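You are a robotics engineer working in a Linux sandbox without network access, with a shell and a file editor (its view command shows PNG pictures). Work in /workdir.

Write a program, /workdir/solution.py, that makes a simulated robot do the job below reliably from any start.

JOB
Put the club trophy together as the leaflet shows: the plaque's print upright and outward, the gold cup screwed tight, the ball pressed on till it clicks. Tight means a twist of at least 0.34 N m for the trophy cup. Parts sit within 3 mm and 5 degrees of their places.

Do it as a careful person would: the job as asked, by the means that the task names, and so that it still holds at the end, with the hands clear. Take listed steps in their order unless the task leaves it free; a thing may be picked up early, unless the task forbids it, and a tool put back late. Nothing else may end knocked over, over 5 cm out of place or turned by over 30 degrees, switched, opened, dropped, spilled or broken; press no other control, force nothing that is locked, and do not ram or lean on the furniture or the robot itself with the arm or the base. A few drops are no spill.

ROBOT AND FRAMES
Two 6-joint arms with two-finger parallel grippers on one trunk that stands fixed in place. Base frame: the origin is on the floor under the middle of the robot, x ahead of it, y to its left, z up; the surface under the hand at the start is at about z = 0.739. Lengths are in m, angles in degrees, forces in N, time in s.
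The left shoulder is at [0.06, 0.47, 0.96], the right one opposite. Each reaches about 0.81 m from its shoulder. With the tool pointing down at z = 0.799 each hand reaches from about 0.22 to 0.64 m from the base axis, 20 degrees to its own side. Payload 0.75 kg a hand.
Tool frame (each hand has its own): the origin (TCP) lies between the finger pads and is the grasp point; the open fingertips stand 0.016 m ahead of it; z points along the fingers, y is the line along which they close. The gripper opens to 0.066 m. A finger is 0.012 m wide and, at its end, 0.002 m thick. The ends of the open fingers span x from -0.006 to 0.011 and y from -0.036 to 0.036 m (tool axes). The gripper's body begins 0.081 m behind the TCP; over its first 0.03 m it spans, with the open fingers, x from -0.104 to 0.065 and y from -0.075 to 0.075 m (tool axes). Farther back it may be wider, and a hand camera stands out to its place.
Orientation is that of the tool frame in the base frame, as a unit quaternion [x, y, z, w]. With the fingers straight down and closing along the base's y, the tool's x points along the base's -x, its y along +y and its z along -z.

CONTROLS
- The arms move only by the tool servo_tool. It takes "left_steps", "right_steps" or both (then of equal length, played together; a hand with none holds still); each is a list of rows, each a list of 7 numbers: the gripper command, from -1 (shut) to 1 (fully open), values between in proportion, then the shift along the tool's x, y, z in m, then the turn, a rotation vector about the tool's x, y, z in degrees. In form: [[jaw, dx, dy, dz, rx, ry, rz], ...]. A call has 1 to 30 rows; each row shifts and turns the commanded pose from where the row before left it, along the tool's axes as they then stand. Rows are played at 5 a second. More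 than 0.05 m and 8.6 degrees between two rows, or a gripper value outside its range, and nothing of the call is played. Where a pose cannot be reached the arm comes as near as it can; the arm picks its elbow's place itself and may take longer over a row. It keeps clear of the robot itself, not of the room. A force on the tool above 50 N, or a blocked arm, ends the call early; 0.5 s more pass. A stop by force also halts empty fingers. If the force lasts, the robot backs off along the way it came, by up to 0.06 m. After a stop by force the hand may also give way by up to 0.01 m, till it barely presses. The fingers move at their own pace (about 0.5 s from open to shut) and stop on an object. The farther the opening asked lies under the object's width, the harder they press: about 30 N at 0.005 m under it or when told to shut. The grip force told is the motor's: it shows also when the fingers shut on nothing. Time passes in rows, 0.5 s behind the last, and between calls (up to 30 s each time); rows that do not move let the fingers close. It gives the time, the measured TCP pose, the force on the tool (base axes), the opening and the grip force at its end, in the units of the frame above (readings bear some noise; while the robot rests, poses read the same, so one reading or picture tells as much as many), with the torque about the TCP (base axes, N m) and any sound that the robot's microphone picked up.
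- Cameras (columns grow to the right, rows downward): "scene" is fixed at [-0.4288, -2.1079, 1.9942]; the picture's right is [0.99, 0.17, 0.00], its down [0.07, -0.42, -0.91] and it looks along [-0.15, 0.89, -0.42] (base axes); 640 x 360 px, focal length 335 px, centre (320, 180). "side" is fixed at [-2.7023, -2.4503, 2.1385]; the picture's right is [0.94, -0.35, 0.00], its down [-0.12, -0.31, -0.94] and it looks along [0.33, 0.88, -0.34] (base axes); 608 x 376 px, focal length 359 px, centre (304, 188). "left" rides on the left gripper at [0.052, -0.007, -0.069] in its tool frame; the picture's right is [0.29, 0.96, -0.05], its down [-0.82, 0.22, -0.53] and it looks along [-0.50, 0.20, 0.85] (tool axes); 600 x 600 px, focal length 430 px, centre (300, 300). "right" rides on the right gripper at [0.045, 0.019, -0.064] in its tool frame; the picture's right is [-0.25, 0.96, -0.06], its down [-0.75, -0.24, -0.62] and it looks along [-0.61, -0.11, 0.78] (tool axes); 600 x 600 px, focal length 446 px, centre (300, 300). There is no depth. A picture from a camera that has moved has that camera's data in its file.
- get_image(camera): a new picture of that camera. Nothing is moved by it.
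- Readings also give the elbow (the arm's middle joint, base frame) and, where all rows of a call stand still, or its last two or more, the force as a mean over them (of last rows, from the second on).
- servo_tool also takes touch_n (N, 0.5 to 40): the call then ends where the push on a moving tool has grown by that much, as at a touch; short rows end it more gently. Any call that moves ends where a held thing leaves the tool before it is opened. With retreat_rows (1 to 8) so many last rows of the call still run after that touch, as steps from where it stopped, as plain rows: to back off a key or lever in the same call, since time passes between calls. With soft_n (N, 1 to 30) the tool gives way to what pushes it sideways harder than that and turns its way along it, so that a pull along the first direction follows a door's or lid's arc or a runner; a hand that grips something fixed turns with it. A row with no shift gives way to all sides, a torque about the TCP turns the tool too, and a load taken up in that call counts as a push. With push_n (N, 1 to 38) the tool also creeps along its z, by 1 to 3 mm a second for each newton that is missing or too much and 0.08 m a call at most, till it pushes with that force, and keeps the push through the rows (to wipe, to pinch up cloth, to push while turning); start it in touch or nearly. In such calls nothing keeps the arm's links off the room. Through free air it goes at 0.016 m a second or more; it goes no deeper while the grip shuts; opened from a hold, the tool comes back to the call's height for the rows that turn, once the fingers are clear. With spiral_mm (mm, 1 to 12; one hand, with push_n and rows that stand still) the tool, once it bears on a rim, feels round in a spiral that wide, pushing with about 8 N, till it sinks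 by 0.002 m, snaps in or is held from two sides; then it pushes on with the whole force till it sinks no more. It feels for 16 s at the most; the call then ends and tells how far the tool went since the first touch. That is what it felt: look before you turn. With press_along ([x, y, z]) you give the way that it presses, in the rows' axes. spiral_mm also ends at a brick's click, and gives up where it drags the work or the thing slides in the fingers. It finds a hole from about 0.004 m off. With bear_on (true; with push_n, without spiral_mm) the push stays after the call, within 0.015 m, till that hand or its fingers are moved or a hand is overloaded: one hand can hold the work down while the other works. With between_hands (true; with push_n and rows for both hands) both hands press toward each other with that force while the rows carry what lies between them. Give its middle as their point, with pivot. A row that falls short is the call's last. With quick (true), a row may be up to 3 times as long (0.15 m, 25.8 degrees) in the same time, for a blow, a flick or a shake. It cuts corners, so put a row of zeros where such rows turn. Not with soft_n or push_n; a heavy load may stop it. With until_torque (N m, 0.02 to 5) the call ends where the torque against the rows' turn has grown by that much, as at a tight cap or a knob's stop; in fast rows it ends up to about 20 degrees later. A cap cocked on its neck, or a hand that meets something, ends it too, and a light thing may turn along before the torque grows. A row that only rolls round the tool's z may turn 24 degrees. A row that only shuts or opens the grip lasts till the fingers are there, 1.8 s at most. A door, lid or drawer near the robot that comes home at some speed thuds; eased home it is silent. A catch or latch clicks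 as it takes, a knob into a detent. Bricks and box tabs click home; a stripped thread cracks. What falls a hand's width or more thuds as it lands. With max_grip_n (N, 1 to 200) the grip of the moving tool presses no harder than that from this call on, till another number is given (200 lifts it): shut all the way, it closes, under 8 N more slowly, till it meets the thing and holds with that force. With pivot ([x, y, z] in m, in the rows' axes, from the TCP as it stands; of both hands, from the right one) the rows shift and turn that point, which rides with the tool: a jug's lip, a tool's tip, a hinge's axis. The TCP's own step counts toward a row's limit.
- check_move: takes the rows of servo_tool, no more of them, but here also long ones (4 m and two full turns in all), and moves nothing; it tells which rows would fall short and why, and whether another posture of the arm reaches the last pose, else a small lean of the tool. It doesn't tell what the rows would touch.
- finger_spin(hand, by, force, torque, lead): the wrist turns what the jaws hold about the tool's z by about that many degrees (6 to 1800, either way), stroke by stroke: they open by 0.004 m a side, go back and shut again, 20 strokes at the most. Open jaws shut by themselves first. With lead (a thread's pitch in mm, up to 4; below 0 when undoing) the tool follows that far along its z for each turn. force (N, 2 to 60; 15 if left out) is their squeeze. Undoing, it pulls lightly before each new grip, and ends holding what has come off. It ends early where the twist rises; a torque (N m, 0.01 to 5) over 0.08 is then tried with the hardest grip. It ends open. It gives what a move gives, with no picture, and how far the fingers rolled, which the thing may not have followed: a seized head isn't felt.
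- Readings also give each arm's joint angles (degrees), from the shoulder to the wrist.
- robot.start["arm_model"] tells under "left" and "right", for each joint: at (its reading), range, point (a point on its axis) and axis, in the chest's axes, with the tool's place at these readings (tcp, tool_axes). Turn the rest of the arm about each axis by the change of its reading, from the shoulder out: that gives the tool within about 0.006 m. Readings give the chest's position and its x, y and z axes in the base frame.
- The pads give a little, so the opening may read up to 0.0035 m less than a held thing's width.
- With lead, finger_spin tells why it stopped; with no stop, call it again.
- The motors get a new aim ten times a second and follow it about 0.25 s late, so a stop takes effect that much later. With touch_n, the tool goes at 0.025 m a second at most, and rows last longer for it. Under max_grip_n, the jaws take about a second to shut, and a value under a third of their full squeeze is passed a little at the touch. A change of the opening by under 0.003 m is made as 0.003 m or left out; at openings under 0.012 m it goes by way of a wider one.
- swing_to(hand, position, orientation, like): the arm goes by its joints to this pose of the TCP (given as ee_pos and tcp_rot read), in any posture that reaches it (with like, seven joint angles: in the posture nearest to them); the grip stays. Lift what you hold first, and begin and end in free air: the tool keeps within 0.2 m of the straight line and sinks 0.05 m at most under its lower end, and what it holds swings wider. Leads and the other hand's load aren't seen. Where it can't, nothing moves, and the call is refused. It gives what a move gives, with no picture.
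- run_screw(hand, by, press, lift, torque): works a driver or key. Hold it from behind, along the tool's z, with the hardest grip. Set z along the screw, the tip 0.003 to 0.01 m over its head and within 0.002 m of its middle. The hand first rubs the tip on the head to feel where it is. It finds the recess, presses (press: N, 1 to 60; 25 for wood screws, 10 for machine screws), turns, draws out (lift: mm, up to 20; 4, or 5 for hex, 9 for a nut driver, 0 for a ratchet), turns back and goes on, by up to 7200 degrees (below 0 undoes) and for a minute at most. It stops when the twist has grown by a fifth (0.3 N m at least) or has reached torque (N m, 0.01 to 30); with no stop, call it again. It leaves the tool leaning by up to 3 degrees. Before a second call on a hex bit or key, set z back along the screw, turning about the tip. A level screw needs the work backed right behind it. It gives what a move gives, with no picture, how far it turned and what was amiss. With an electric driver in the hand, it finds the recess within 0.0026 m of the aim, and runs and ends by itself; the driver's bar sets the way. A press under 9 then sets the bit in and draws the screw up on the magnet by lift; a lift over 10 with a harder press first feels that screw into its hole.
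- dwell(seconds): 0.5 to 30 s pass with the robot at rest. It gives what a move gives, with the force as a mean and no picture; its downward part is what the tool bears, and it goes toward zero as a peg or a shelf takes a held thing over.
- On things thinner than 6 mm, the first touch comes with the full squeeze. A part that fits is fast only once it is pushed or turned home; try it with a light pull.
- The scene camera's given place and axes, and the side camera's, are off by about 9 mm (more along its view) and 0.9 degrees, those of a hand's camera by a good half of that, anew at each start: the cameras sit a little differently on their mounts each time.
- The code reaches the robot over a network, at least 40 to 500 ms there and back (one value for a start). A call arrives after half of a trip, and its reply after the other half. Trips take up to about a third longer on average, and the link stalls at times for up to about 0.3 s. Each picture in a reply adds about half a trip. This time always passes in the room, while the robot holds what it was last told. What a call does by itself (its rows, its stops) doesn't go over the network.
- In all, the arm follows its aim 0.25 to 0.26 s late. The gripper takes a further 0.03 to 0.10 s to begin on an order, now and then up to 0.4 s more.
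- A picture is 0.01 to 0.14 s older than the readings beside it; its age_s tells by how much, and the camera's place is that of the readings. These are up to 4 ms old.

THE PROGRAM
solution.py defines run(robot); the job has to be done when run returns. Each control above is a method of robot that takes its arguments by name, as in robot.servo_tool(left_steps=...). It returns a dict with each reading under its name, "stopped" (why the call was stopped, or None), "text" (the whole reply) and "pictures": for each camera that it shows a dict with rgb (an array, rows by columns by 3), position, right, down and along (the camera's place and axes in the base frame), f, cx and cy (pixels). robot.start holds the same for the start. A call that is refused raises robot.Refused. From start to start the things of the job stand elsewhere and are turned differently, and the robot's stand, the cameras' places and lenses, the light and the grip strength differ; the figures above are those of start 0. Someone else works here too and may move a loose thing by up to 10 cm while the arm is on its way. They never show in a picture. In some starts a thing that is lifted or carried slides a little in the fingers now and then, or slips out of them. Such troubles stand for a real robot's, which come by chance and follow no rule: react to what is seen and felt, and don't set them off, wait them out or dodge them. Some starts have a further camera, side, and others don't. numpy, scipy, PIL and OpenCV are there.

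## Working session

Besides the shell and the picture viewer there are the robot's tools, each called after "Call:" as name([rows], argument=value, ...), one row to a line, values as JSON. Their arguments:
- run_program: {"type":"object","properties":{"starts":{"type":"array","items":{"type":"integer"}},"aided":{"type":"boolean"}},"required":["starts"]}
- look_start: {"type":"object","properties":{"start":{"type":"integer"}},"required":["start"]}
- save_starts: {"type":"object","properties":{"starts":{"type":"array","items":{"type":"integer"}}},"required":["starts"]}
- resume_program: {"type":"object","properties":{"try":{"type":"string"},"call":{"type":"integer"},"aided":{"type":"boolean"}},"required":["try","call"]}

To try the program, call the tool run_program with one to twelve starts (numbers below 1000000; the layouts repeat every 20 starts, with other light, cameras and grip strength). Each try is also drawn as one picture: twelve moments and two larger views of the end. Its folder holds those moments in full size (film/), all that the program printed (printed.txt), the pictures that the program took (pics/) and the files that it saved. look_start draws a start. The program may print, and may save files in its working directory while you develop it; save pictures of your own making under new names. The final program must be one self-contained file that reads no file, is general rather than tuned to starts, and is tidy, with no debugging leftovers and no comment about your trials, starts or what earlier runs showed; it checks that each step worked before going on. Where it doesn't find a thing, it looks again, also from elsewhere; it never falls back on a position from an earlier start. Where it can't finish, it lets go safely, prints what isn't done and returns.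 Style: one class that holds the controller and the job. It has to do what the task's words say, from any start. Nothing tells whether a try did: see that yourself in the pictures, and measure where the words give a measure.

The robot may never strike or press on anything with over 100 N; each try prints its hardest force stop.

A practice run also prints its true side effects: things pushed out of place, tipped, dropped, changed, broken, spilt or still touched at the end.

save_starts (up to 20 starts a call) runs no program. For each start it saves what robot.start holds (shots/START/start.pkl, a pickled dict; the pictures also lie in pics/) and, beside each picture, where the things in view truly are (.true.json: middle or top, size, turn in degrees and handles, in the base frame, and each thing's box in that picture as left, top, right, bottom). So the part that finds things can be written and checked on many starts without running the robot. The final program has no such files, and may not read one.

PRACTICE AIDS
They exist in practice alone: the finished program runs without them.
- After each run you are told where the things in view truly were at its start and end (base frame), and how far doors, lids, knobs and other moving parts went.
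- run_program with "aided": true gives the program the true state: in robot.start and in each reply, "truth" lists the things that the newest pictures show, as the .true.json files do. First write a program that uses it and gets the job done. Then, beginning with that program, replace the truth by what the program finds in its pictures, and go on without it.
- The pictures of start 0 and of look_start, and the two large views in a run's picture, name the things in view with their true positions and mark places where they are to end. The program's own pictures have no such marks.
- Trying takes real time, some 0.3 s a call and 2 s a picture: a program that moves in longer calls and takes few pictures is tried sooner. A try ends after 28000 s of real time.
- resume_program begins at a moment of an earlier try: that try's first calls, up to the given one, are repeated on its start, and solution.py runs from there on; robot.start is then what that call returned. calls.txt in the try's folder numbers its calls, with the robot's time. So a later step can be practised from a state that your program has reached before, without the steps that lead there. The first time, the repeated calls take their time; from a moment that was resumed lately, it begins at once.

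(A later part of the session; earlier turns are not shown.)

```bash
cd /workdir && cat src/a_geom.py src/b_shapes.py src/c_parts.py
```

```text
import copy
import itertools
from types import SimpleNamespace as Record

import cv2
import numpy as np
from numpy.linalg import inv, norm
from scipy.linalg import block_diag
from scipy.spatial import ConvexHull
from scipy.spatial.distance import cdist
from scipy.spatial.transform import Rotation

MM = 1e-3
DEG = np.pi / 180
EX, EY, EZ = np.eye(3)


# ---------------------------------------------------------------- poses
# A pose is a 4 x 4 matrix. Most of these functions also take and give stacks of poses.

def pose(R=np.eye(3), p=(0, 0, 0)):
    T = np.zeros(np.broadcast_shapes(np.shape(R)[:-2], np.shape(p)[:-1]) + (4, 4))
    T[..., :3, :3], T[..., :3, 3], T[..., 3, 3] = R, p, 1
    return T


def shift(x=0.0, y=0.0, z=0.0):
    return pose(p=np.stack(np.broadcast_arrays(x, y, z), -1))


def turn(axis, a):
    i, j = (axis + 1) % 3, (axis + 2) % 3
    T = np.zeros(np.shape(a) + (4, 4)) + np.eye(4)
    T[..., i, i], T[..., i, j], T[..., j, i], T[..., j, j] = np.cos(a), -np.sin(a), np.sin(a), np.cos(a)
    return T


def about_x(degrees):
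    return turn(0, np.radians(degrees))


def about_y(degrees):
    return turn(1, np.radians(degrees))


def about_z(degrees):
    return turn(2, np.radians(degrees))


def scaled(T, factor):
    return pose(T[..., :3, :3], T[..., :3, 3] * factor)


def apply(T, points):
    moved = np.asarray(points) @ np.swapaxes(T[..., :3, :3], -1, -2)
    return moved + (T[..., :3, 3] if np.ndim(points) == 1 else T[..., None, :3, 3])


def unit(v):
    return v / (norm(v, axis=-1, keepdims=True) + 1e-12)


def ramp(x, zero, one):
    return np.clip((x - zero) / (one - zero), 0, 1)


def rot(vector):
    return cv2.Rodrigues(np.array(vector, float))[0]


def rot_between(a, b):
    """The smallest rotation that takes the unit vector a to b."""
    axis = np.cross(a, b)
    return rot(unit(axis) * np.arctan2(norm(axis), a @ b))


def angle(a, b):
    return np.arccos(np.clip(unit(a) @ unit(b), -1, 1))


def nudged(T, step):
    """T shifted by step[:3] and turned about its own origin by step[3:], in its parent's axes. Vectors just add."""
    return T + step if T.ndim == 1 else pose(rot(step[3:]) @ T[:3, :3], T[:3, 3] + step[:3])


def offset(A, B):
    """The step that nudges B to A."""
    if A.ndim == 1:
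        return A - B
    return np.concatenate([A[:3, 3] - B[:3, 3], cv2.Rodrigues(A[:3, :3] @ B[:3, :3].T)[0][:, 0]])


def spread(mm, degrees):
    """The covariance of a pose, from one or three deviations for its place and for its turn."""
    return np.diag(np.r_[np.ones(3) * mm * MM, np.ones(3) * degrees * DEG] ** 2)
# ---------------------------------------------------------------- shapes
# A shape is a list of convex pieces, given in mm. Each piece has samples of its sharp edges
# (point, tangent, two face normals, length, weight), samples of its round walls from which the
# outline follows, spots of known colour, and the corners of its hull.

COLOURS = ("red", "blue", "gold", "mirror", "dark", "pale", "wood", "stone")
BINS = 8


def line(a, b, n1, n2, weight=1.0):
    a, b = np.array(a, float), np.array(b, float)
    length = norm(b - a)
    n = int(length / 1.13) + 1
    points = a + (np.arange(n)[:, None] + 0.5) / n * (b - a)
    return np.c_[points, np.tile(np.r_[unit(b - a), n1, n2, length / n, weight], (n, 1))]


def block(corners, weight=1.0, foot=1.0, spots=(), lines=()):
    """A six-faced solid; corners[i][j][k] lies on the low or high side in x, y and z."""
    c = np.array(corners, float)
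    middle = c.mean((0, 1, 2))

    def normal(axis, side):
        f = np.take(c, side, axis)
        n = unit(np.cross(f[1, 1] - f[0, 0], f[1, 0] - f[0, 1]))
        return n * np.sign(n @ (f.mean((0, 1)) - middle))

    edges = list(lines)
    for along, i, j in itertools.product(range(3), (0, 1), (0, 1)):
        u, v = [a for a in range(3) if a != along]
        a, b = np.moveaxis(c, along, 0)[:, i, j]
        edges.append(line(a, b, normal(u, i), normal(v, j), weight * (foot if (v, j) == (2, 0) else 1)))
    return Record(edges=np.vstack(edges), walls=np.zeros((0, 11)), spots=list(spots), hull=c.reshape(8, 3))


def box(xs, ys, zs, **options):
    return block([[[(x, y, z) for z in zs] for y in ys] for x in xs], **options)


def lathe(profile, rings=(), holes=(), spots=(), frame=np.eye(4), weight=1.0):
    """A turned solid. profile: (r, z) from the foot up; rings: (index, weight) of its visible circles;
    holes: (r, z, normal r, normal z) of circles at a bore; spots: (colour, r, z, normal r, normal z)."""
    p = np.array(profile, float)
    R = frame[:3, :3]
    run = np.diff(p, axis=0)
    normals = np.vstack([(0, -1), unit(run[:, ::-1] * (1, -1)), (0, 1)])

    def around(r, z, n):
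        a = np.arange(n) * 2 * np.pi / n
        return np.c_[r * np.cos(a), r * np.sin(a), np.full(n, z)]

    def circle(r, z, n1, n2, w):
        n = 16 * int(r / 3.07 + 2)
        return np.c_[apply(frame, around(r, z, n)), np.cross(EZ, around(1, 0, n)) @ R.T, around(*n1, n) @ R.T,
                     around(*n2, n) @ R.T, np.tile((2 * np.pi * r / n, w), (n, 1))]

    edges = [np.zeros((0, 14))] + [circle(*p[i], normals[i], normals[i + 1], w) for i, w in rings]
    edges += [circle(r, z, (nr, nz), (nr, nz), 1) for r, z, nr, nz in holes]
    walls = []
    for start, step, normal in zip(p, run, normals[1:]):
        length = norm(step)
        n = int(length / 0.83) + 1
        for r, z in start + (np.arange(n)[:, None] + 0.5) / n * step:
            walls.append(np.r_[apply(frame, (0, 0, z)), R[:, 2], r, normal, length / n, weight])
    marks = [(colour, point, normal) for colour, r, z, nr, nz in spots
             for point, normal in zip(apply(frame, around(r, z, 7)), around(nr, nz, 7) @ R.T)]
    hull = apply(frame, np.vstack([around(r, z, 12) for r, z in p]))
    return Record(edges=np.vstack(edges), walls=np.array(walls), spots=marks, hull=hull)


def directions(n):
    """n directions spread evenly over the sphere."""
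    z = 1 - (2 * np.arange(n) + 1) / n
    a = np.arange(n) * np.pi * (3 - 5 ** 0.5)
    return np.c_[np.sqrt(1 - z * z) * np.cos(a), np.sqrt(1 - z * z) * np.sin(a), z]


def globe(radius, colour):
    return Record(edges=np.zeros((0, 14)), walls=np.zeros((0, 11)), hull=radius * directions(60),
                  spots=[(colour, radius * d, d) for d in directions(24)])


def shape(pieces, sphere=0.0, crease=0.6):
    edges, walls = np.vstack([p.edges for p in pieces]), np.vstack([p.walls for p in pieces])
    edges[:, [0, 1, 2, 12]] *= MM
    walls[:, [0, 1, 2, 6, 9]] *= MM
    spots = [(i, *spot) for i, p in enumerate(pieces) for spot in p.spots]
    corners = np.vstack([p.hull for p in pieces]) * MM
    middle, half = (corners.min(0) + corners.max(0)) / 2, np.ptp(corners, axis=0) / 2
    return Record(
        edges=edges, walls=walls, sphere=sphere * MM, crease=crease, corners=corners, middle=middle, half=half,
        radius=norm(corners - middle, axis=1).max(),
        edge_piece=np.repeat(range(len(pieces)), [len(p.edges) for p in pieces]),
        wall_piece=np.repeat(range(len(pieces)), [len(p.walls) for p in pieces]),
        spot_piece=np.array([s[0] for s in spots], int), spot_colour=np.array([COLOURS.index(s[1]) for s in spots], int),
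        spots=np.array([s[2] for s in spots]).reshape(-1, 3) * MM,
        spot_normals=np.array([s[3] for s in spots]).reshape(-1, 3),
        planes=[np.unique(ConvexHull(p.hull * MM).equations.round(6), axis=0) for p in pieces])


def outline(form, eye):
    """All candidate outline samples of a shape seen from eye: points, tangents, lengths, weights, pieces.
    The weight of a sample that faces away is zero."""
    e, w = form.edges, form.walls
    sight = unit(eye - e[:, :3])
    f1, f2 = (sight * e[:, 6:9]).sum(1), (sight * e[:, 9:12]).sum(1)
    crease = np.where(np.minimum(f1, f2) > 0, form.crease, 1.0)
    parts = [(e[:, :3], e[:, 3:6], e[:, 12], e[:, 13] * crease * (np.maximum(f1, f2) > 0.03), form.edge_piece)]
    axis, r, nr, nz = w[:, 3:6], w[:, 6:7], w[:, 7:8], w[:, 8:9]
    height = ((eye - w[:, :3]) * axis).sum(1, keepdims=True)
    out = eye - w[:, :3] - height * axis
    cos = (nr * r - nz * height) / (nr * norm(out, axis=1, keepdims=True) + 1e-9)
    sin = np.sqrt(np.clip(1 - cos * cos, 0, 1))
    for side in (-1, 1):
        radial = cos * unit(out) + side * sin * np.cross(axis, unit(out))
        parts.append((w[:, :3] + r * radial, nr * axis - nz * radial, w[:, 9] / np.maximum(sin[:, 0], 0.3),
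                      w[:, 10] * (sin[:, 0] > 0.1), form.wall_piece))
    if form.sphere:
        a, k = np.arange(160) * np.pi / 80, form.sphere / norm(eye)
        radial = np.c_[np.cos(a), np.sin(a), 0 * a] @ rot_between(EZ, unit(eye)).T
        parts.append((form.sphere * (k * unit(eye) + np.sqrt(max(1 - k * k, 0)) * radial), np.cross(unit(eye), radial),
                      np.full(160, form.sphere * np.pi / 80), np.ones(160), np.zeros(160, int)))
    return [np.concatenate(column) for column in zip(*parts)]


def hidden(form, eye, points, own=None, margin=-0.3 * MM):
    """Which points the shape, grown by margin, hides from eye. A point's own piece does not count."""
    result = np.zeros(len(points), bool)
    rays = points - eye
    for i, planes in enumerate(form.planes):
        start = planes[:, :3] @ eye + planes[:, 3] - margin
        rate = rays @ planes[:, :3].T + 1e-12
        cross = -start / rate
        enter = np.where(rate < 0, cross, 0).max(1)
        leave = np.where(rate > 0, cross, 1).min(1)
        hit = np.maximum(enter, 0) < np.minimum(leave, 1)
        result |= hit if own is None else hit & (own != i)
    return result


def distance_to(form, points, reach):
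    """How far the points lie outside the shape; exact only up to about reach."""
    result = np.max([np.abs(points[..., i] - form.middle[i]) - form.half[i] for i in range(3)], axis=0)
    near = result < reach
    columns = points[near].T
    result[near] = np.min([(p[:, :3] @ columns + p[:, 3:]).max(0) for p in form.planes], axis=0)
    return result
# ---------------------------------------------------------------- the kit
# Nominal sizes in mm. The kit's true size is one factor that is estimated along with the poses.

BLOCK_TOP, BLOCK_FRONT, ROD_Y, ROD_TOP = 39.4, -57.7, -14.1, 123.0
ROD_WIDTH = 6 * MM
SOCKETS = (shift(-36.7, 28.1, 67.6) @ about_y(22), shift(36.7, 46.2, 67.6) @ about_y(-22))


def base_shape():
    rod, front = shift(y=ROD_Y), BLOCK_FRONT - 9.5
    pieces = [
        box((-64.7, 64.7), (BLOCK_FRONT, -BLOCK_FRONT), (0, BLOCK_TOP), foot=0.4,
            spots=[("stone", (x, y, BLOCK_TOP), EZ) for x in (-55, -25, 25, 55) for y in (-48, -15, 15)]),
        lathe([(12.2, BLOCK_TOP), (10.7, 46.7)], [(0, 1.5), (1, 1.5)], spots=[("mirror", 7, 46.7, 0, 1)], frame=rod),
        lathe([(2.9, 46.7), (2.9, ROD_TOP - 1), (1.9, ROD_TOP)], [(2, 1)], frame=rod),
        box((-42, 42), (front, BLOCK_FRONT), (1.9, 5), weight=0.7)]
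    pieces += [lathe([(8.35, -27), (8.35, 0)], [(1, 2)], [(5.3, -1.4, -0.7, 0.7)],
                     [("gold", 8.35, -12, 1, 0), ("mirror", 6.5, 0, 0, 1)], socket, weight=2) for socket in SOCKETS]
    for side in (-1, 1):
        pieces.append(box(sorted((36.8 * side, 44.8 * side)), (front, front + 1.2), (1.9, 39.2),
                          spots=[("gold", (40 * side, front, z), -EY) for z in (12, 30)]))
        pieces.append(box(sorted((40.9 * side, 44.8 * side)), (front + 0.4, BLOCK_FRONT), (1.9, 39.2),
                          spots=[("mirror", (42.5 * side, front + 4.5, 39.2), EZ)]))
    return shape(pieces)


def column_shape():
    return shape([lathe([(20, 0.7), (20, 3.5), (19.8, 8), (19.8, 52), (20, 56.5), (19.8, 60), (19.3, 60.6)],
                        [(0, 0.4), (1, 1), (2, 1.5), (3, 1.5), (4, 1.5), (5, 1)],
                        [(13.2, 58.5, -0.7, 0.7), (14.5, 60.6, 0, 1)],
                        [("blue", 20, 20, 1, 0), ("blue", 20, 42, 1, 0), ("blue", 16.5, 60, 0, 1), ("dark", 7, 58, 0, 1)])])


def disc_shape():
    return shape([lathe([(27, 1), (27, 10.8), (25.6, 12.2)], [(0, 0.4), (1, 1)], [(3.4, 10.5, -0.7, 0.7), (5, 12.2, 0, 1)],
                        [("pale", 12, 12, 0, 1), ("pale", 22, 12, 0, 1), ("dark", 1, 10.5, 0, 1)])])


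def cup_shape():
    return shape([
        lathe([(7.1, 23), (12.7, 26), (20.8, 33), (24.3, 42), (25.3, 51), (26, 60.3)], [(5, 1)],
              [(4.3, 58.7, -0.7, 0.7), (5.7, 60.3, 0, 1)],
              [("mirror", 12, 60, 0, 1), ("mirror", 22, 60, 0, 1), ("gold", 24, 44, 1, -0.2)]),
        lathe([(7.1, 12.8), (7.1, 23)]),
        lathe([(17.9, 0), (17.9, 3.6), (7.1, 12.8)], [(0, 1), (1, 0.7)], spots=[("gold", 13, 7, 0.7, 0.7)])])


def peg_piece():
    return lathe([(2.8, -27.9), (3.85, -26.8), (3.85, -16.6)], [(0, 2), (2, 1)], weight=3,
                 spots=[("mirror", 3.85, -20, 1, 0), ("mirror", 3.85, -25, 1, 0), ("mirror", 1.5, -27.9, 0, -1)])


def plaque_shape(faces=(("mirror", -1), ("dark", 1))):
    spots = [(colour, (x, 2 * side, z), side * EY) for colour, side in faces for x in (-32, -22, 22, 32) for z in (8, 28, 40)]
    return shape([box((-40, 40), (-2, 2), (0, 50), spots=spots)])


def cue_shape():
    return shape([lathe([(3.4, 0), (4.65, 1.3), (4.6, 69.3), (4.55, 73.4), (3, 162), (2.9, 168), (2.85, 170)],
                        [(0, 2), (2, 3), (3, 2), (4, 2), (5, 2), (6, 3)],
                        spots=[("dark", 4.6, 45, 1, 0), ("dark", 4.6, 62, 1, 0), ("wood", 4.2, 95, 1, 0),
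                               ("wood", 3.6, 130, 1, 0), ("blue", 1, 170, 0, 1)])])


def stand_shape(filled=False):
    pieces = [box((-30, 30), (-30, 30), (0, 4.2), foot=0.5,
                  spots=[("wood", (x, y, 4.2), EZ) for x in (-22, 0, 22) for y in (-24, 24)])]
    pieces += [box((-30, 30), sorted((3.1 * side, 16.3 * side)), (4.2, 20.2), foot=0.3,
                   spots=[("wood", (x, 10 * side, 20.2), EZ) for x in (-22, 0, 22)]) for side in (-1, 1)]
    return shape(pieces + [box((-40, 40), (-2, 2), (4.5, 54.5))] * filled)


def rack_shape():
    holes = [lathe([(5.6, 0), (5.6, 1)], holes=[(5.6, 27.7, 0, 1)], frame=shift(x)).edges for x in (-55, 0, 55)]
    return shape([box((-85, 85), (-22.5, 22.5), (0, 27.7), foot=0.5, lines=holes,
                      spots=[("wood", (x, side * y, z), n) for x in (-75, -28, 28, 75) for side in (-1, 1)
                             for y, z, n in ((14, 27.7, EZ), (22.5, 17, side * EY))])])


def finger_piece(side, gap, back, front, **options):
    """A length of finger between two sections, each given as (z, lowest x, highest x, inner y, outer y)."""
    return block([[[(s[i], side * (gap / MM / 2 + s[j]), s[0]) for s in (back, front)] for j in (3, 4)] for i in (1, 2)],
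                 **options)


def fingertip_shape(gap):
    return shape([finger_piece(side, gap, (-15, -15.5, 13.2, 3.3, 15.4), (16.2, -4.5, 5.6, 0.1, 1.8), foot=0,
                               spots=[("dark", (x, side * gap / MM / 2, z), -side * EY) for x, z in ((0, 10), (0, 3), (7, -8))])
                  for side in (-1, 1)], crease=0)


def gripper_shape(gap, whole):
    """What hides things: the fingers, a little enlarged, and if whole also the rest of the hand."""
    pieces = [finger_piece(side, gap, (-60, -33, 25.5, 6.5, 37), (17, -5.3, 6.3, -0.6, 2.4)) for side in (-1, 1)]
    if whole:
        pieces += [box((-30, 30), (-75, 75), (-112, -62)), box((-104, 65), (-28, 28), (-135, -81)),
                   box((35, 65), (-28, 28), (-81, -55)), box((-32, 32), (-32, 32), (-230, -110))]
    return shape(pieces)


def turned(step, *postures, arc=360):
    """The postures, each at every step of degrees about the vertical."""
    return np.concatenate([about_z(np.arange(0, arc, step)) @ scaled(p, MM) for p in postures or [pose()]])


def holds(width, tilt, places, copies=(pose(),), frame=pose(), price=0):
    """Grips across width at each of the places (x and z on the part, z on the fingers). The tool points along the
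    frame's -z or leans from it by up to tilt; copies are the symmetries of the part that give further grips."""
    rows = list(itertools.product(enumerate(places), range(-tilt, tilt + 1, 10), copies))
    return Record(width=width * MM, pads=np.array([place[2] for (_, place), _, _ in rows]) * MM,
                  poses=np.array([T @ shift(x * MM, 0, z * MM) @ frame @ about_y(180 + lean) for (_, (x, z, _)), lean, T in rows]),
                  prices=np.array([price + 0.2 * rank + (lean / 55) ** 2 for (rank, _), lean, _ in rows]))


def kind(form, colours, rests=None, fallen=None, support=0.55, grips=()):
    """One of the colours shows on the thing; rests and fallen are its poses on a table; a true fit reaches support."""
    return Record(form=form, colours=[BINS + COLOURS.index(c) for c in colours.split()], rests=rests, fallen=fallen,
                  support=support, grips=grips)


def seat(host, T, depth, tolerance, tip=0, proud=0):
    """A part belongs at T in host. Its end at z = tip enters depth before that and must be aimed within tolerance.
    Until it is screwed or pressed home, it stands proud by so much."""
    return Record(host=host, pose=scaled(T, MM), depth=depth * MM, tolerance=tolerance * MM, tip=tip * MM, proud=proud * MM)


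UPRIGHT = pose()[None]
GLOBE, PEG, BLANK = shape([globe(17, "red")], sphere=17), shape([peg_piece()]), plaque_shape(faces=())
BACK_TO_FRONT, UPSIDE_DOWN = about_z(180), shift(z=50 * MM) @ about_y(180)
FLIPS = pose(), BACK_TO_FRONT, UPSIDE_DOWN, UPSIDE_DOWN @ BACK_TO_FRONT
CUP_ON_SIDE, BALL_RESTS = shift(-30, 0, 17.7) @ about_y(81), shift(z=17) @ about_y(np.array([70, 100, 135]))
CUE = kind(cue_shape(), "wood", None, turned(6, shift(-85, 0, 4.7) @ about_y(90.5)), 0.5,
           [holds(7, 90, [(0, 152, 8), (0, 130, 8), (0, 108, 8), (0, 145, 14), (0, 105, 14), (0, 70, 14)])])
KINDS = {
    "ball": kind(shape([globe(17, "red"), peg_piece()], sphere=17), "red", shift(z=17 * MM)[None],
                 grips=[holds(34, 180, [(0, 0, 8)]), holds(34, 180, [(0, 0, 8)], about_x(np.array([-22, 22])), price=1),
                        holds(34, 110, [(0, 0, 8)], about_x(np.array([-46, 46])), price=2),
                        holds(41, 170, [(0, 0, 8)], about_x(np.array([-66, -46, 46, 66])), price=8)]),
    "column": kind(column_shape(), "blue", UPRIGHT, turned(12, shift(-30, 0, 20) @ about_y(90), arc=180), 0.46,
                   [holds(40, 90, [(0, 42, 7), (0, 50, 7)])]),
    "cup": kind(cup_shape(), "gold", UPRIGHT, np.r_[turned(12, CUP_ON_SIDE), turned(360, shift(z=60.3) @ about_y(180))],
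                grips=[holds(51, 150, [(0, 52, 8), (0, 47, 10)])]),
    "disc": kind(disc_shape(), "pale", UPRIGHT, None, 0.5, [holds(54, 50, [(0, 7, 11), (0, 8.5, 12)])]),
    "rack": kind(rack_shape(), "wood", turned(6, about_z(180), arc=180)),
    "base": kind(base_shape(), "gold", turned(8), support=0.48),
    "stand": kind(stand_shape(), "wood", turned(8, about_z(180), arc=180), support=0.5),
    "plaque": kind(plaque_shape(), "mirror dark", turned(8, shift(z=2.3)),
                   turned(8, shift(0, -25, 2) @ about_x(-90), shift(0, 25, 2) @ about_x(90), arc=180),
                   grips=[holds(4, 60, [(0, 43, 10), (-28, 43, 10), (28, 43, 10)], FLIPS),
                          holds(50, 50, [(22, 25, 15), (-22, 25, 15), (22, 25, 18), (-22, 25, 18)], FLIPS, about_x(90))]),
    "first cue": CUE,
    "second cue": CUE}
RACK_HOLES = "rack", [shift(x, 0, 5) for x in (-55, 0, 55)]
HOLDERS = {"plaque": ("stand", [shift(z=4.5)]), "first cue": RACK_HOLES, "second cue": RACK_HOLES}

# How a part may be set down to be taken anew. The other parts are passed from hand to hand.
RELAYS = dict(column=UPRIGHT, disc=UPRIGHT, cup=np.r_[UPRIGHT, turned(60, CUP_ON_SIDE)], ball=turned(60, *BALL_RESTS))

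# The steps of the leaflet, in its order.
SEATS = {
    "plaque": seat("base", shift(0, BLOCK_FRONT - 5, 5), 34.2, 0.5),
    "column": seat("base", shift(0, ROD_Y, BLOCK_TOP), 7.3, 1.0),
    "disc": seat("base", shift(0, ROD_Y, BLOCK_TOP + 60), 23.6, 0.7),
    "cup": seat("base", shift(0, ROD_Y, BLOCK_TOP + 72), 11.6, 0.6, proud=4.6),
    "ball": seat("cup", shift(z=77.2), 11, 0.7, tip=-27.9, proud=1.6),
    "first cue": seat("base", SOCKETS[0] @ shift(z=-25), 25, 0.7),
    "second cue": seat("base", SOCKETS[1] @ shift(z=-25), 25, 0.7)}

# The cup is tight at 0.34 N m; the wrist's friction reads as twist too, so these readings are asked for.
ENOUGH_TWIST, AMPLE_TWIST = 0.5, 0.74

# What a new grip is worth against awkward postures, and how many moves a step may take.
DETOUR, PATIENCE = 7.0, 24

# Leaflets lean behind and beside the rack, and other work lies beyond them: the arms keep out of there.
BACKDROP = shape([block([[[(x, y, 0), (x, y + 65, 280)] for y in (80, 600)] for x in (-900, 900)]),
                  block([[[(x, y, 0), (x + 50, y, 280)] for y in (-35, 600)] for x in (195, 900)]),
                  box((330, 900), (-300, 0), (0, 80))])
TABLE_EDGE = -0.25

# Where the left hand surveys the table from (x, y, heading, lean); the right one mirrors it.
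STATIONS = np.array([(0.38, 0.40, 65, 10), (0.25, 0.18, 0, 5), (0.31, 0.06, 25, -5), (0.3, 0.04, -90, 15), (0.36, 0.17, -60, 0)])
```

```bash
cd /workdir && cat src/d_vision.py src/e_arm.py
```

```text
# ---------------------------------------------------------------- fitting shapes to pictures
# Here a pose T takes a shape, at its nominal size, into the camera's frame.

def prepare(picture):
    """A picture with its gradients and half-size maps: one for each edge direction and each colour."""
    rgb = picture["rgb"].astype(np.float32)
    small = cv2.resize(cv2.GaussianBlur(rgb, (0, 0), 1.0), None, fx=0.5, fy=0.5, interpolation=cv2.INTER_AREA)
    plain = small[(small.min(2) > 0.6 * small.max(2)) & (small.max(2) > 70)]
    white = np.median(plain, axis=0) if len(plain) > 500 else np.full(3, 150.0)
    opponent = np.array([[0.33, 0.34, 0.33], [0.6, -0.6, 0], [0.35, 0.35, -0.7]], np.float32)
    smooth = cv2.GaussianBlur(rgb ** 0.8 @ opponent.T * np.float32(190 / white.mean() ** 0.8), (0, 0), 0.7)
    gx, gy = (cv2.Scharr(smooth, cv2.CV_32F, *d) / 32 for d in ((1, 0), (0, 1)))
    xx, yy, xy = (cv2.GaussianBlur((a * b).sum(2), (0, 0), 0.7) for a, b in ((gx, gx), (gy, gy), (gx, gy)))
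    strength = np.hypot(xx - yy, 2 * xy) ** 0.5
    heading = np.arctan2(2 * xy, xx - yy)
    grain = max(2.5 * np.median(strength), 1.5)
    response = strength ** 2 / (strength ** 2 + (1.5 * grain) ** 2)
    maps = []
    for k in range(BINS):
        m = cv2.dilate(response * ramp(np.cos(heading - np.float32(2 * np.pi * k / BINS)), 0.55, 0.88), np.ones((3, 3)))
        maps.append(cv2.GaussianBlur(m[::2, ::2], (0, 0), 0.9))
    balanced = (small / white ** 0.7 / white.mean() ** 0.3).astype(np.float32)
    hue, sat, val = cv2.split(cv2.cvtColor(balanced, cv2.COLOR_RGB2HSV))
    around = cv2.medianBlur(np.clip(val * 100, 0, 255).astype(np.uint8), 101) / np.float32(100) + 0.01

    def near(h, full, none):
        return ramp(np.abs((hue - h + 180) % 360 - 180), none, full)

    lit = ramp(val * sat, 0.05, 0.12)
    gold = near(38, 17, 27) * ramp(sat, 0.3, 0.5) * lit
    colours = dict(red=near(0, 10, 18) * ramp(sat, 0.55, 0.75) * lit, blue=near(212, 22, 35) * ramp(sat, 0.2, 0.4) * lit,
                   gold=gold, mirror=np.maximum(gold, near(35, 25, 60) * ramp(small[..., 0], 205, 235) * 0.8),
                   dark=ramp(val, 0.7, 0.45), pale=ramp(sat, 0.3, 0.2) * ramp(val / around, 0.9, 1.15) * ramp(val, 0.5, 0.7),
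                   wood=near(25, 28, 42) * ramp(sat, 0.09, 0.2) * ramp(val, 0.2, 0.4),
                   stone=np.maximum(ramp(val, 0.9, 0.6), 0.5 * ramp(val, 1.15, 1.4)) * ramp(sat * val, 0.3, 0.2))
    return Record(gx=gx, gy=gy, grain=grain, maps=np.array(maps + [colours[c] for c in COLOURS], np.float32),
                  f=picture["f"], centre=np.array([picture["cx"], picture["cy"]]) - 0.5,
                  rgb=picture["rgb"])


def project(view, points):
    return points[..., :2] / np.maximum(points[..., 2:], 1e-3) * view.f + view.centre


def in_sight(view, points):
    """Which points of the camera's frame fall on the picture."""
    rows, columns = view.rgb.shape[:2]
    u, v = project(view, points).T
    return (points[:, 2] > 0.01) & (u > 3) & (v > 3) & (u < columns - 4) & (v < rows - 4)


def unhidden(view, form, T, points, pieces, screens):
    """Which points of the shape are in plain view; screens lists the (shape, pose) of other things."""
    seen = in_sight(view, apply(T, points))
    seen[seen] = ~hidden(form, inv(T)[:3, 3], points[seen], pieces[seen])
    for other, place in screens:
        back = inv(place)
        seen[seen] = ~hidden(other, back[:3, 3], apply(back @ T, points[seen]))
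    return seen


def trace(view, form, T, screens=(), count=260):
    """About count visible outline samples, spaced evenly in the picture, and the share that is visible."""
    points, tangents, lengths, weights, pieces = outline(form, inv(T)[:3, 3])
    P = apply(T, points)
    span = norm(project(view, P + tangents @ T[:3, :3].T * lengths[:, None]) - project(view, P), axis=1)
    span = np.minimum(span, 12) * (weights > 0) * np.maximum(weights, 1)
    spacing = max(span.sum() / count, 2.0)
    chosen = np.flatnonzero(np.diff(np.r_[0, np.cumsum(span)] // spacing) > 0)
    index = chosen[unhidden(view, form, T, points[chosen], pieces[chosen], screens)]
    return Record(index=index, points=points[index], tangents=tangents[index], weights=np.minimum(weights[index], 1),
                  pieces=pieces[index], spacing=spacing, share=len(index) / max(len(chosen), 1))


def imaged(view, samples, T):
    """The samples' pixels and normals, and how far they move along these as T is nudged."""
    P = apply(T, samples.points)
    pixels = project(view, P)
    along = unit(project(view, P + samples.tangents @ T[:3, :3].T * 1e-4) - pixels)
    normals = along[:, ::-1] * (1, -1)
    g = np.c_[normals, -(normals * P[:, :2]).sum(1) / P[:, 2]] * view.f / P[:, 2:]
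    return pixels, normals, np.c_[g, np.cross(P - T[:3, 3], g)]


def edge_peaks(view, pixels, normals, reach):
    """Distances and strengths (0 to 1) of the picture's edges along each normal."""
    steps = np.arange(-reach - 1, reach + 2, 0.75, dtype=np.float32)
    u, v = (pixels[:, None] + steps[:, None] * normals[:, None]).astype(np.float32).transpose(2, 0, 1)
    gx, gy = (cv2.remap(g, u, v, cv2.INTER_CUBIC) for g in (view.gx, view.gy))
    nx, ny = normals[:, 0, None, None], normals[:, 1, None, None]
    across, along = ((gx * nx + gy * ny) ** 2).sum(2), ((gx * ny - gy * nx) ** 2).sum(2)
    m = np.sqrt(across)
    before, here, after = m[:, :-2], m[:, 1:-1], m[:, 2:]
    peak = (here > before) & (here >= after)
    distance = steps[1:-1] + 0.375 * peak * (before - after) / np.minimum(before - 2 * here + after, -1e-6)
    clean = np.maximum(across - 3 * along, 0)[:, 1:-1]
    return distance, peak * clean / (clean + view.grain ** 2) * (here / (here.max(1, keepdims=True) + 1e-6)) ** 0.3


def colour_spots(view, form, T, screens=()):
    """Pixels and map numbers of the visible spots of known colour."""
    facing = (unit(inv(T)[:3, 3] - form.spots) * form.spot_normals).sum(1) > 0.25
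    facing[facing] = unhidden(view, form, T, form.spots[facing], form.spot_piece[facing], screens)
    return project(view, apply(T, form.spots[facing])), BINS + form.spot_colour[facing]


def colour_match(view, form, T, screens=()):
    """How well each colour that should show does show."""
    pixels, layers = colour_spots(view, form, T, screens)
    u, v = np.round(pixels / 2 - 0.25).astype(int).T
    values = view.maps[layers, v, u]
    return {COLOURS[k - BINS]: float(values[layers == k].mean()) for k in np.unique(layers)}


def refine(view, form, T, prior, precision, screens=(), widths=(4, 2.5, 1.5, 1, 0.8)):
    """Draws the outline onto the picture's edges. Gives None if too little of the shape is in view."""
    for width in np.array(widths) * max(0.4 * MM * view.f / max(norm(apply(T, form.middle)), 0.07), 1):
        samples = trace(view, form, T, screens)
        if len(samples.index) < 12:
            return None
        pixels, normals, J = imaged(view, samples, T)
        distance, strength = edge_peaks(view, pixels, normals, 2 * width + 1)
        rows, step, away = np.arange(len(J)), np.zeros(6), offset(T, prior)
        for _ in range(4):
            miss = distance - (J @ step)[:, None]
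            pull = strength / (1 + (miss / width / 1.5) ** 2) ** 2
            best = pull.argmax(1)
            w = samples.weights * pull[rows, best] * min(samples.spacing / 10, 1) / (0.45 * width) ** 2
            information = J.T @ (J * w[:, None])
            gradient = J.T @ (w * distance[rows, best])
            step = np.linalg.solve(information + precision, gradient - precision @ away)
        T = nudged(T, step)
    support = pull[rows, best]
    away = offset(T, prior)
    return Record(pose=T, information=information, gradient=gradient - information @ step, share=samples.share,
                  support=np.average(support, weights=samples.weights), length=samples.weights.sum() * samples.spacing,
                  surprise=away @ precision @ away, colours=colour_match(view, form, T, screens),
                  middle=apply(T, form.middle), pixel=norm(apply(T, form.middle)) / view.f / form.half.mean(),
                  samples=samples, supports=support, misses=miss[rows, best])


def slide(view, form, T, reach, screens=(), scatter=None):
    """Slides the shape's outline and colours over the picture by up to reach pixels.
    Gives the best match and the pose moved there; scatter is the covariance of the shift, if known."""
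    samples = trace(view, form, T, screens, 90)
    if len(samples.index) < 8:
        return 0.0, T
    pixels, normals, _ = imaged(view, samples, T)
    layers = np.round(np.arctan2(normals[:, 1], normals[:, 0]) * BINS / np.pi).astype(int) % BINS
    weights = samples.weights / (samples.weights.sum() + 4)
    spots, colours = colour_spots(view, form, T, screens)
    if len(colours):
        kinds, which, counts = np.unique(colours, return_inverse=True, return_counts=True)
        pixels, layers = np.r_[pixels, spots], np.r_[layers, colours]
        weights = np.r_[weights, 0.5 / len(kinds) / counts[which]]
    n = int(reach / 2) + 1
    total = np.zeros((2 * n + 1, 2 * n + 1), np.float32)
    for layer, (u, v), w in zip(layers, np.round(pixels / 2).astype(int), weights.astype(np.float32)):
        top, left = max(n - v, 0), max(n - u, 0)
        patch = view.maps[layer, v - n + top:v + n + 1, u - n + left:u + n + 1]
        total[top:top + patch.shape[0], left:left + patch.shape[1]] += w * patch
    moves = 2 * np.dstack(np.meshgrid(np.arange(-n, n + 1), np.arange(-n, n + 1))).reshape(-1, 2)
    total = total.ravel()
    if scatter is not None:
        total = total - 0.006 * (moves @ inv(scatter) * moves).sum(1)
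    middle = apply(T, form.middle)
    return total.max(), shift(*moves[total.argmax()] * middle[2] / view.f) @ T


def merit(fit):
    colour = np.mean(list(fit.colours.values())) if fit.colours else 0.6
    return (fit.support + 0.4 * colour) * fit.length / (fit.length + 15) - 0.004 * fit.surprise


def locate(view, form, prior, covariance, screens=(), tries=24):
    """The best fit of a shape that is expected at prior, as far from it as the covariance allows."""
    covariance = covariance + np.diag([1e-9] * 3 + [1e-7] * 3)
    middle = apply(prior, form.middle)
    if middle[2] < 0.03:
        return None
    g = np.c_[np.eye(2), -middle[:2] / middle[2]] * view.f / middle[2]
    J = np.c_[g, np.cross(middle - prior[:3, 3], g)]
    scatter = J @ covariance @ J.T + 4 * np.eye(2)
    reach = min(3.2 * np.sqrt(scatter.diagonal().max()), 130)
    gain = covariance @ J.T @ inv(scatter)
    steps = np.random.default_rng(0).standard_normal((tries, 6)) @ np.linalg.cholesky(covariance).T
    steps[0] = 0
    steps -= steps @ J.T @ gain.T
    starts = sorted((slide(view, form, nudged(prior, s), reach, screens, scatter) for s in steps), key=lambda s: -s[0])
    precision = inv(covariance)
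    fits = [refine(view, form, T, prior, precision, screens) for T in [prior] + [T for _, T in starts[:1 + tries // 6]]]
    fits = [f for f in fits if f]
    if not fits:
        return None
    return refine(view, form, max(fits, key=merit).pose, prior, precision, screens, (1.2, 0.8, 0.8))


def convincing(fit, support, tracked):
    """Whether a fit is true. Missing colours must be made up for by the outline, less so for a thing that is tracked."""
    lack = max(0.35 - np.mean(list(fit.colours.values()) or [1]), 0)
    return fit.support > support + lack * (0.45 if tracked else 1.6)


def testimony(fit, expected, noise):
    """Information and gradient of a fit at the expected pose, weakened by noise. Blur makes outlines read
    a part of a pixel too small, so a thing is a little nearer than it looks."""
    sight = np.r_[fit.middle, 0, 0, 0]
    weaken = inv(np.eye(6) + fit.information @ (noise + np.outer(sight, sight) * (0.004 + 0.25 * fit.pixel) ** 2))
    information = weaken @ fit.information
    return information, weaken @ fit.gradient - information @ (offset(expected, fit.pose) + 0.3 * fit.pixel * sight)


def lettering(view, T, screens):
    """Whether the plaque's face towards the camera is the printed one, and how much more ink its lower half has
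    than its upper half: the long lines stand below the short title. Gives None where the view doesn't tell."""
    eye = unit(inv(T)[:3, 3] - BLANK.middle)
    x, z = np.meshgrid(np.arange(-34, 34, 0.4), np.arange(6, 44, 0.4))
    points = np.dstack([x, np.full_like(x, 2 * np.sign(eye[1])), z]).reshape(-1, 3) * MM
    seen = unhidden(view, BLANK, T, points, np.zeros(len(points)), screens).reshape(x.shape)
    seen = cv2.erode(seen.astype(np.uint8), np.ones((7, 7))) > 0
    if abs(eye[1]) < 0.3 or seen.mean() < 0.3:
        return None, 0.0
    u, v = project(view, apply(T, points)).astype(np.float32).T.reshape(2, *x.shape)
    red, _, blue = cv2.split(cv2.remap(view.rgb, u, v, cv2.INTER_LINEAR).astype(np.float32) + 10)
    ink = 1 - red / cv2.morphologyEx(red, cv2.MORPH_CLOSE, np.ones((19, 7)))
    ends = seen & (np.abs(np.abs(x) - 25) < 5)
    lower, upper = ink[ends & (z < 24)], ink[ends & (z > 26)]
    balance = lower.mean() - upper.mean() if min(len(lower), len(upper)) > 120 else 0.0
    return bool(abs(balance) > 0.05 or np.median((blue / red)[seen]) < 0.65), balance
# ---------------------------------------------------------------- the arms

HANDS = ("left", "right")
OTHER = dict(left="right", right="left")
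SENSE = dict(left=-1, right=1)
SHOULDER = dict(left=shift(0.06, 0.47, 0.96), right=shift(0.06, -0.47, 0.96))
UPPER_ARM, FOREARM, WRIST = shift(0.06, 0, 0.3), shift(z=0.3), shift(z=0.1998)
LOWEST = np.radians([-170, -98, 20, -172, 8, -172])
HIGHEST = np.radians([170, 69, 172, 172, 124, 172])
COMFORT = np.radians([20, 10, 35, 25, 18, 25])
PLAY = spread(0.7, 0.15)
TRIM = np.radians([0.15, 0.6, 0.4, 0.2, 0.3, 0.2])
STIFFNESS = np.array([185, 190, 360, 55, 120, 13])
TOUCH = np.zeros(3)
FULL_GAP = 0.066
PADS = shift(z=0.009)
FINGERTIPS = np.array([(-0.005, 0, 0.016), (0.006, 0, 0.016)])
DECK = shape([box((-400, 187), (-700, 700), (600, 837))])


def links(hand, q):
    """The poses of the forearm and of the tool at the joint angles q."""
    s = SENSE[hand]
    forearm = SHOULDER[hand] @ turn(2, s * q[..., 0]) @ turn(1, q[..., 1]) @ UPPER_ARM @ turn(1, q[..., 2])
    return forearm, forearm @ FOREARM @ turn(2, s * q[..., 3]) @ turn(1, q[..., 4]) @ turn(2, s * q[..., 5]) @ WRIST


def forward(hand, q):
    return links(hand, q)[1]


def inverse(hand, T):
    """The joint angles for a tool pose; NaN where the arm is too short."""
    s = SENSE[hand]
    x, y, z = np.moveaxis((inv(SHOULDER[hand]) @ T @ inv(WRIST))[..., :3, 3], -1, 0)
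    upper, fore, crank = norm(UPPER_ARM[:3, 3]), FOREARM[2, 3], np.arctan2(UPPER_ARM[0, 3], UPPER_ARM[2, 3])
    cos = (x * x + y * y + z * z - upper ** 2 - fore ** 2) / (2 * upper * fore)
    bend = np.arccos(np.where(np.abs(cos) <= 1, cos, np.nan))
    heading = np.arctan2(y, x)
    lean = np.arctan2(np.hypot(x, y), z) - np.arctan2(fore * np.sin(bend), upper + fore * cos)
    W = turn(1, -lean - bend) @ turn(2, -heading) @ T
    return np.stack([s * heading, lean - crank, bend + crank, s * np.arctan2(W[..., 1, 2], W[..., 0, 2]),
                     np.arccos(np.clip(W[..., 2, 2], -1, 1)), s * np.arctan2(W[..., 2, 1], -W[..., 2, 0])], -1)


def derivative(function, q):
    here = function(q)
    return np.array([offset(function(q + step), here) for step in 1e-4 * np.eye(6)]).T / 1e-4


def read_joints(hand, reply):
    """The joint angles of a reply, sharpened by its finer reading of the tool's pose."""
    q = np.radians(np.delete(reply[hand + "_joint angles"], 2))
    read = pose(Rotation.from_quat(reply[hand + "_tcp_rot"]).as_matrix(), reply[hand + "_ee_pos"])
    J = derivative(lambda angles: forward(hand, angles), q)
    return q + J.T @ np.linalg.solve(J @ J.T + np.diag([0.004] * 3 + [1] * 3), offset(read, forward(hand, q)))


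def camera_pose(picture):
    axes = np.c_[picture["right"], picture["down"], picture["along"]]
    return pose(Rotation.from_matrix(axes).as_matrix(), picture["position"])


def strain(q):
    """How awkward a posture is: 0 well inside the joints' ranges, infinite outside."""
    spare = np.minimum(q - LOWEST, HIGHEST - q)
    return np.where((spare > 0).all(-1), ramp(spare, COMFORT, 0) ** 2 @ (2, 2, 5, 2, 2, 2), np.inf)


def hand_spheres(gap, eye):
    """Spheres (x, y, z, radius) that fill a hand with its camera at eye."""
    finger = [(x, y, z, r) for xs, y, z, r in (
        ((-3, 1, 5), 1.3, 13.5, 2.8), ((-5, 1, 7), 3.3, 7, 4), ((-6, 6), 5.5, -1, 5.5), ((-8, 7), 8.5, -12, 8),
        ((-10, 8), 12.5, -27, 12), ((-10, 8), 18, -46, 17), ((0,), 24, -68, 24)) for x in xs]
    spheres = [(x, side * (gap / MM / 2 + y), z, r) for side in (-1, 1) for x, y, z, r in finger]
    spheres += [(0, y, -95, 32) for y in (-55, -20, 20, 55)]
    spheres += [(-50, 0, -110, 34), (-82, 0, -108, 34), (*eye / MM, 23), (42, eye[1] / MM, -98, 28),
                (0, 0, -135, 44), (0, 0, -170, 40), (0, 0, -200, 46)]
    return np.array(spheres) * MM


def resample(hand, corners, stride, twist):
    """A path through joint postures in steps of at most stride (m) and twist (rad) of the tool."""
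    path = []
    for a, b in zip(corners, corners[1:]):
        T = forward(hand, np.linspace(a, b, 5))
        moves = norm(np.reshape([offset(B, A) for A, B in zip(T, T[1:])], (4, 2, 3)), axis=2)
        count = max(4 * (moves / (stride, twist)).max(), np.abs(b - a).max() / twist)
        path.extend(np.linspace(a, b, int(count) + 2)[1:])
```

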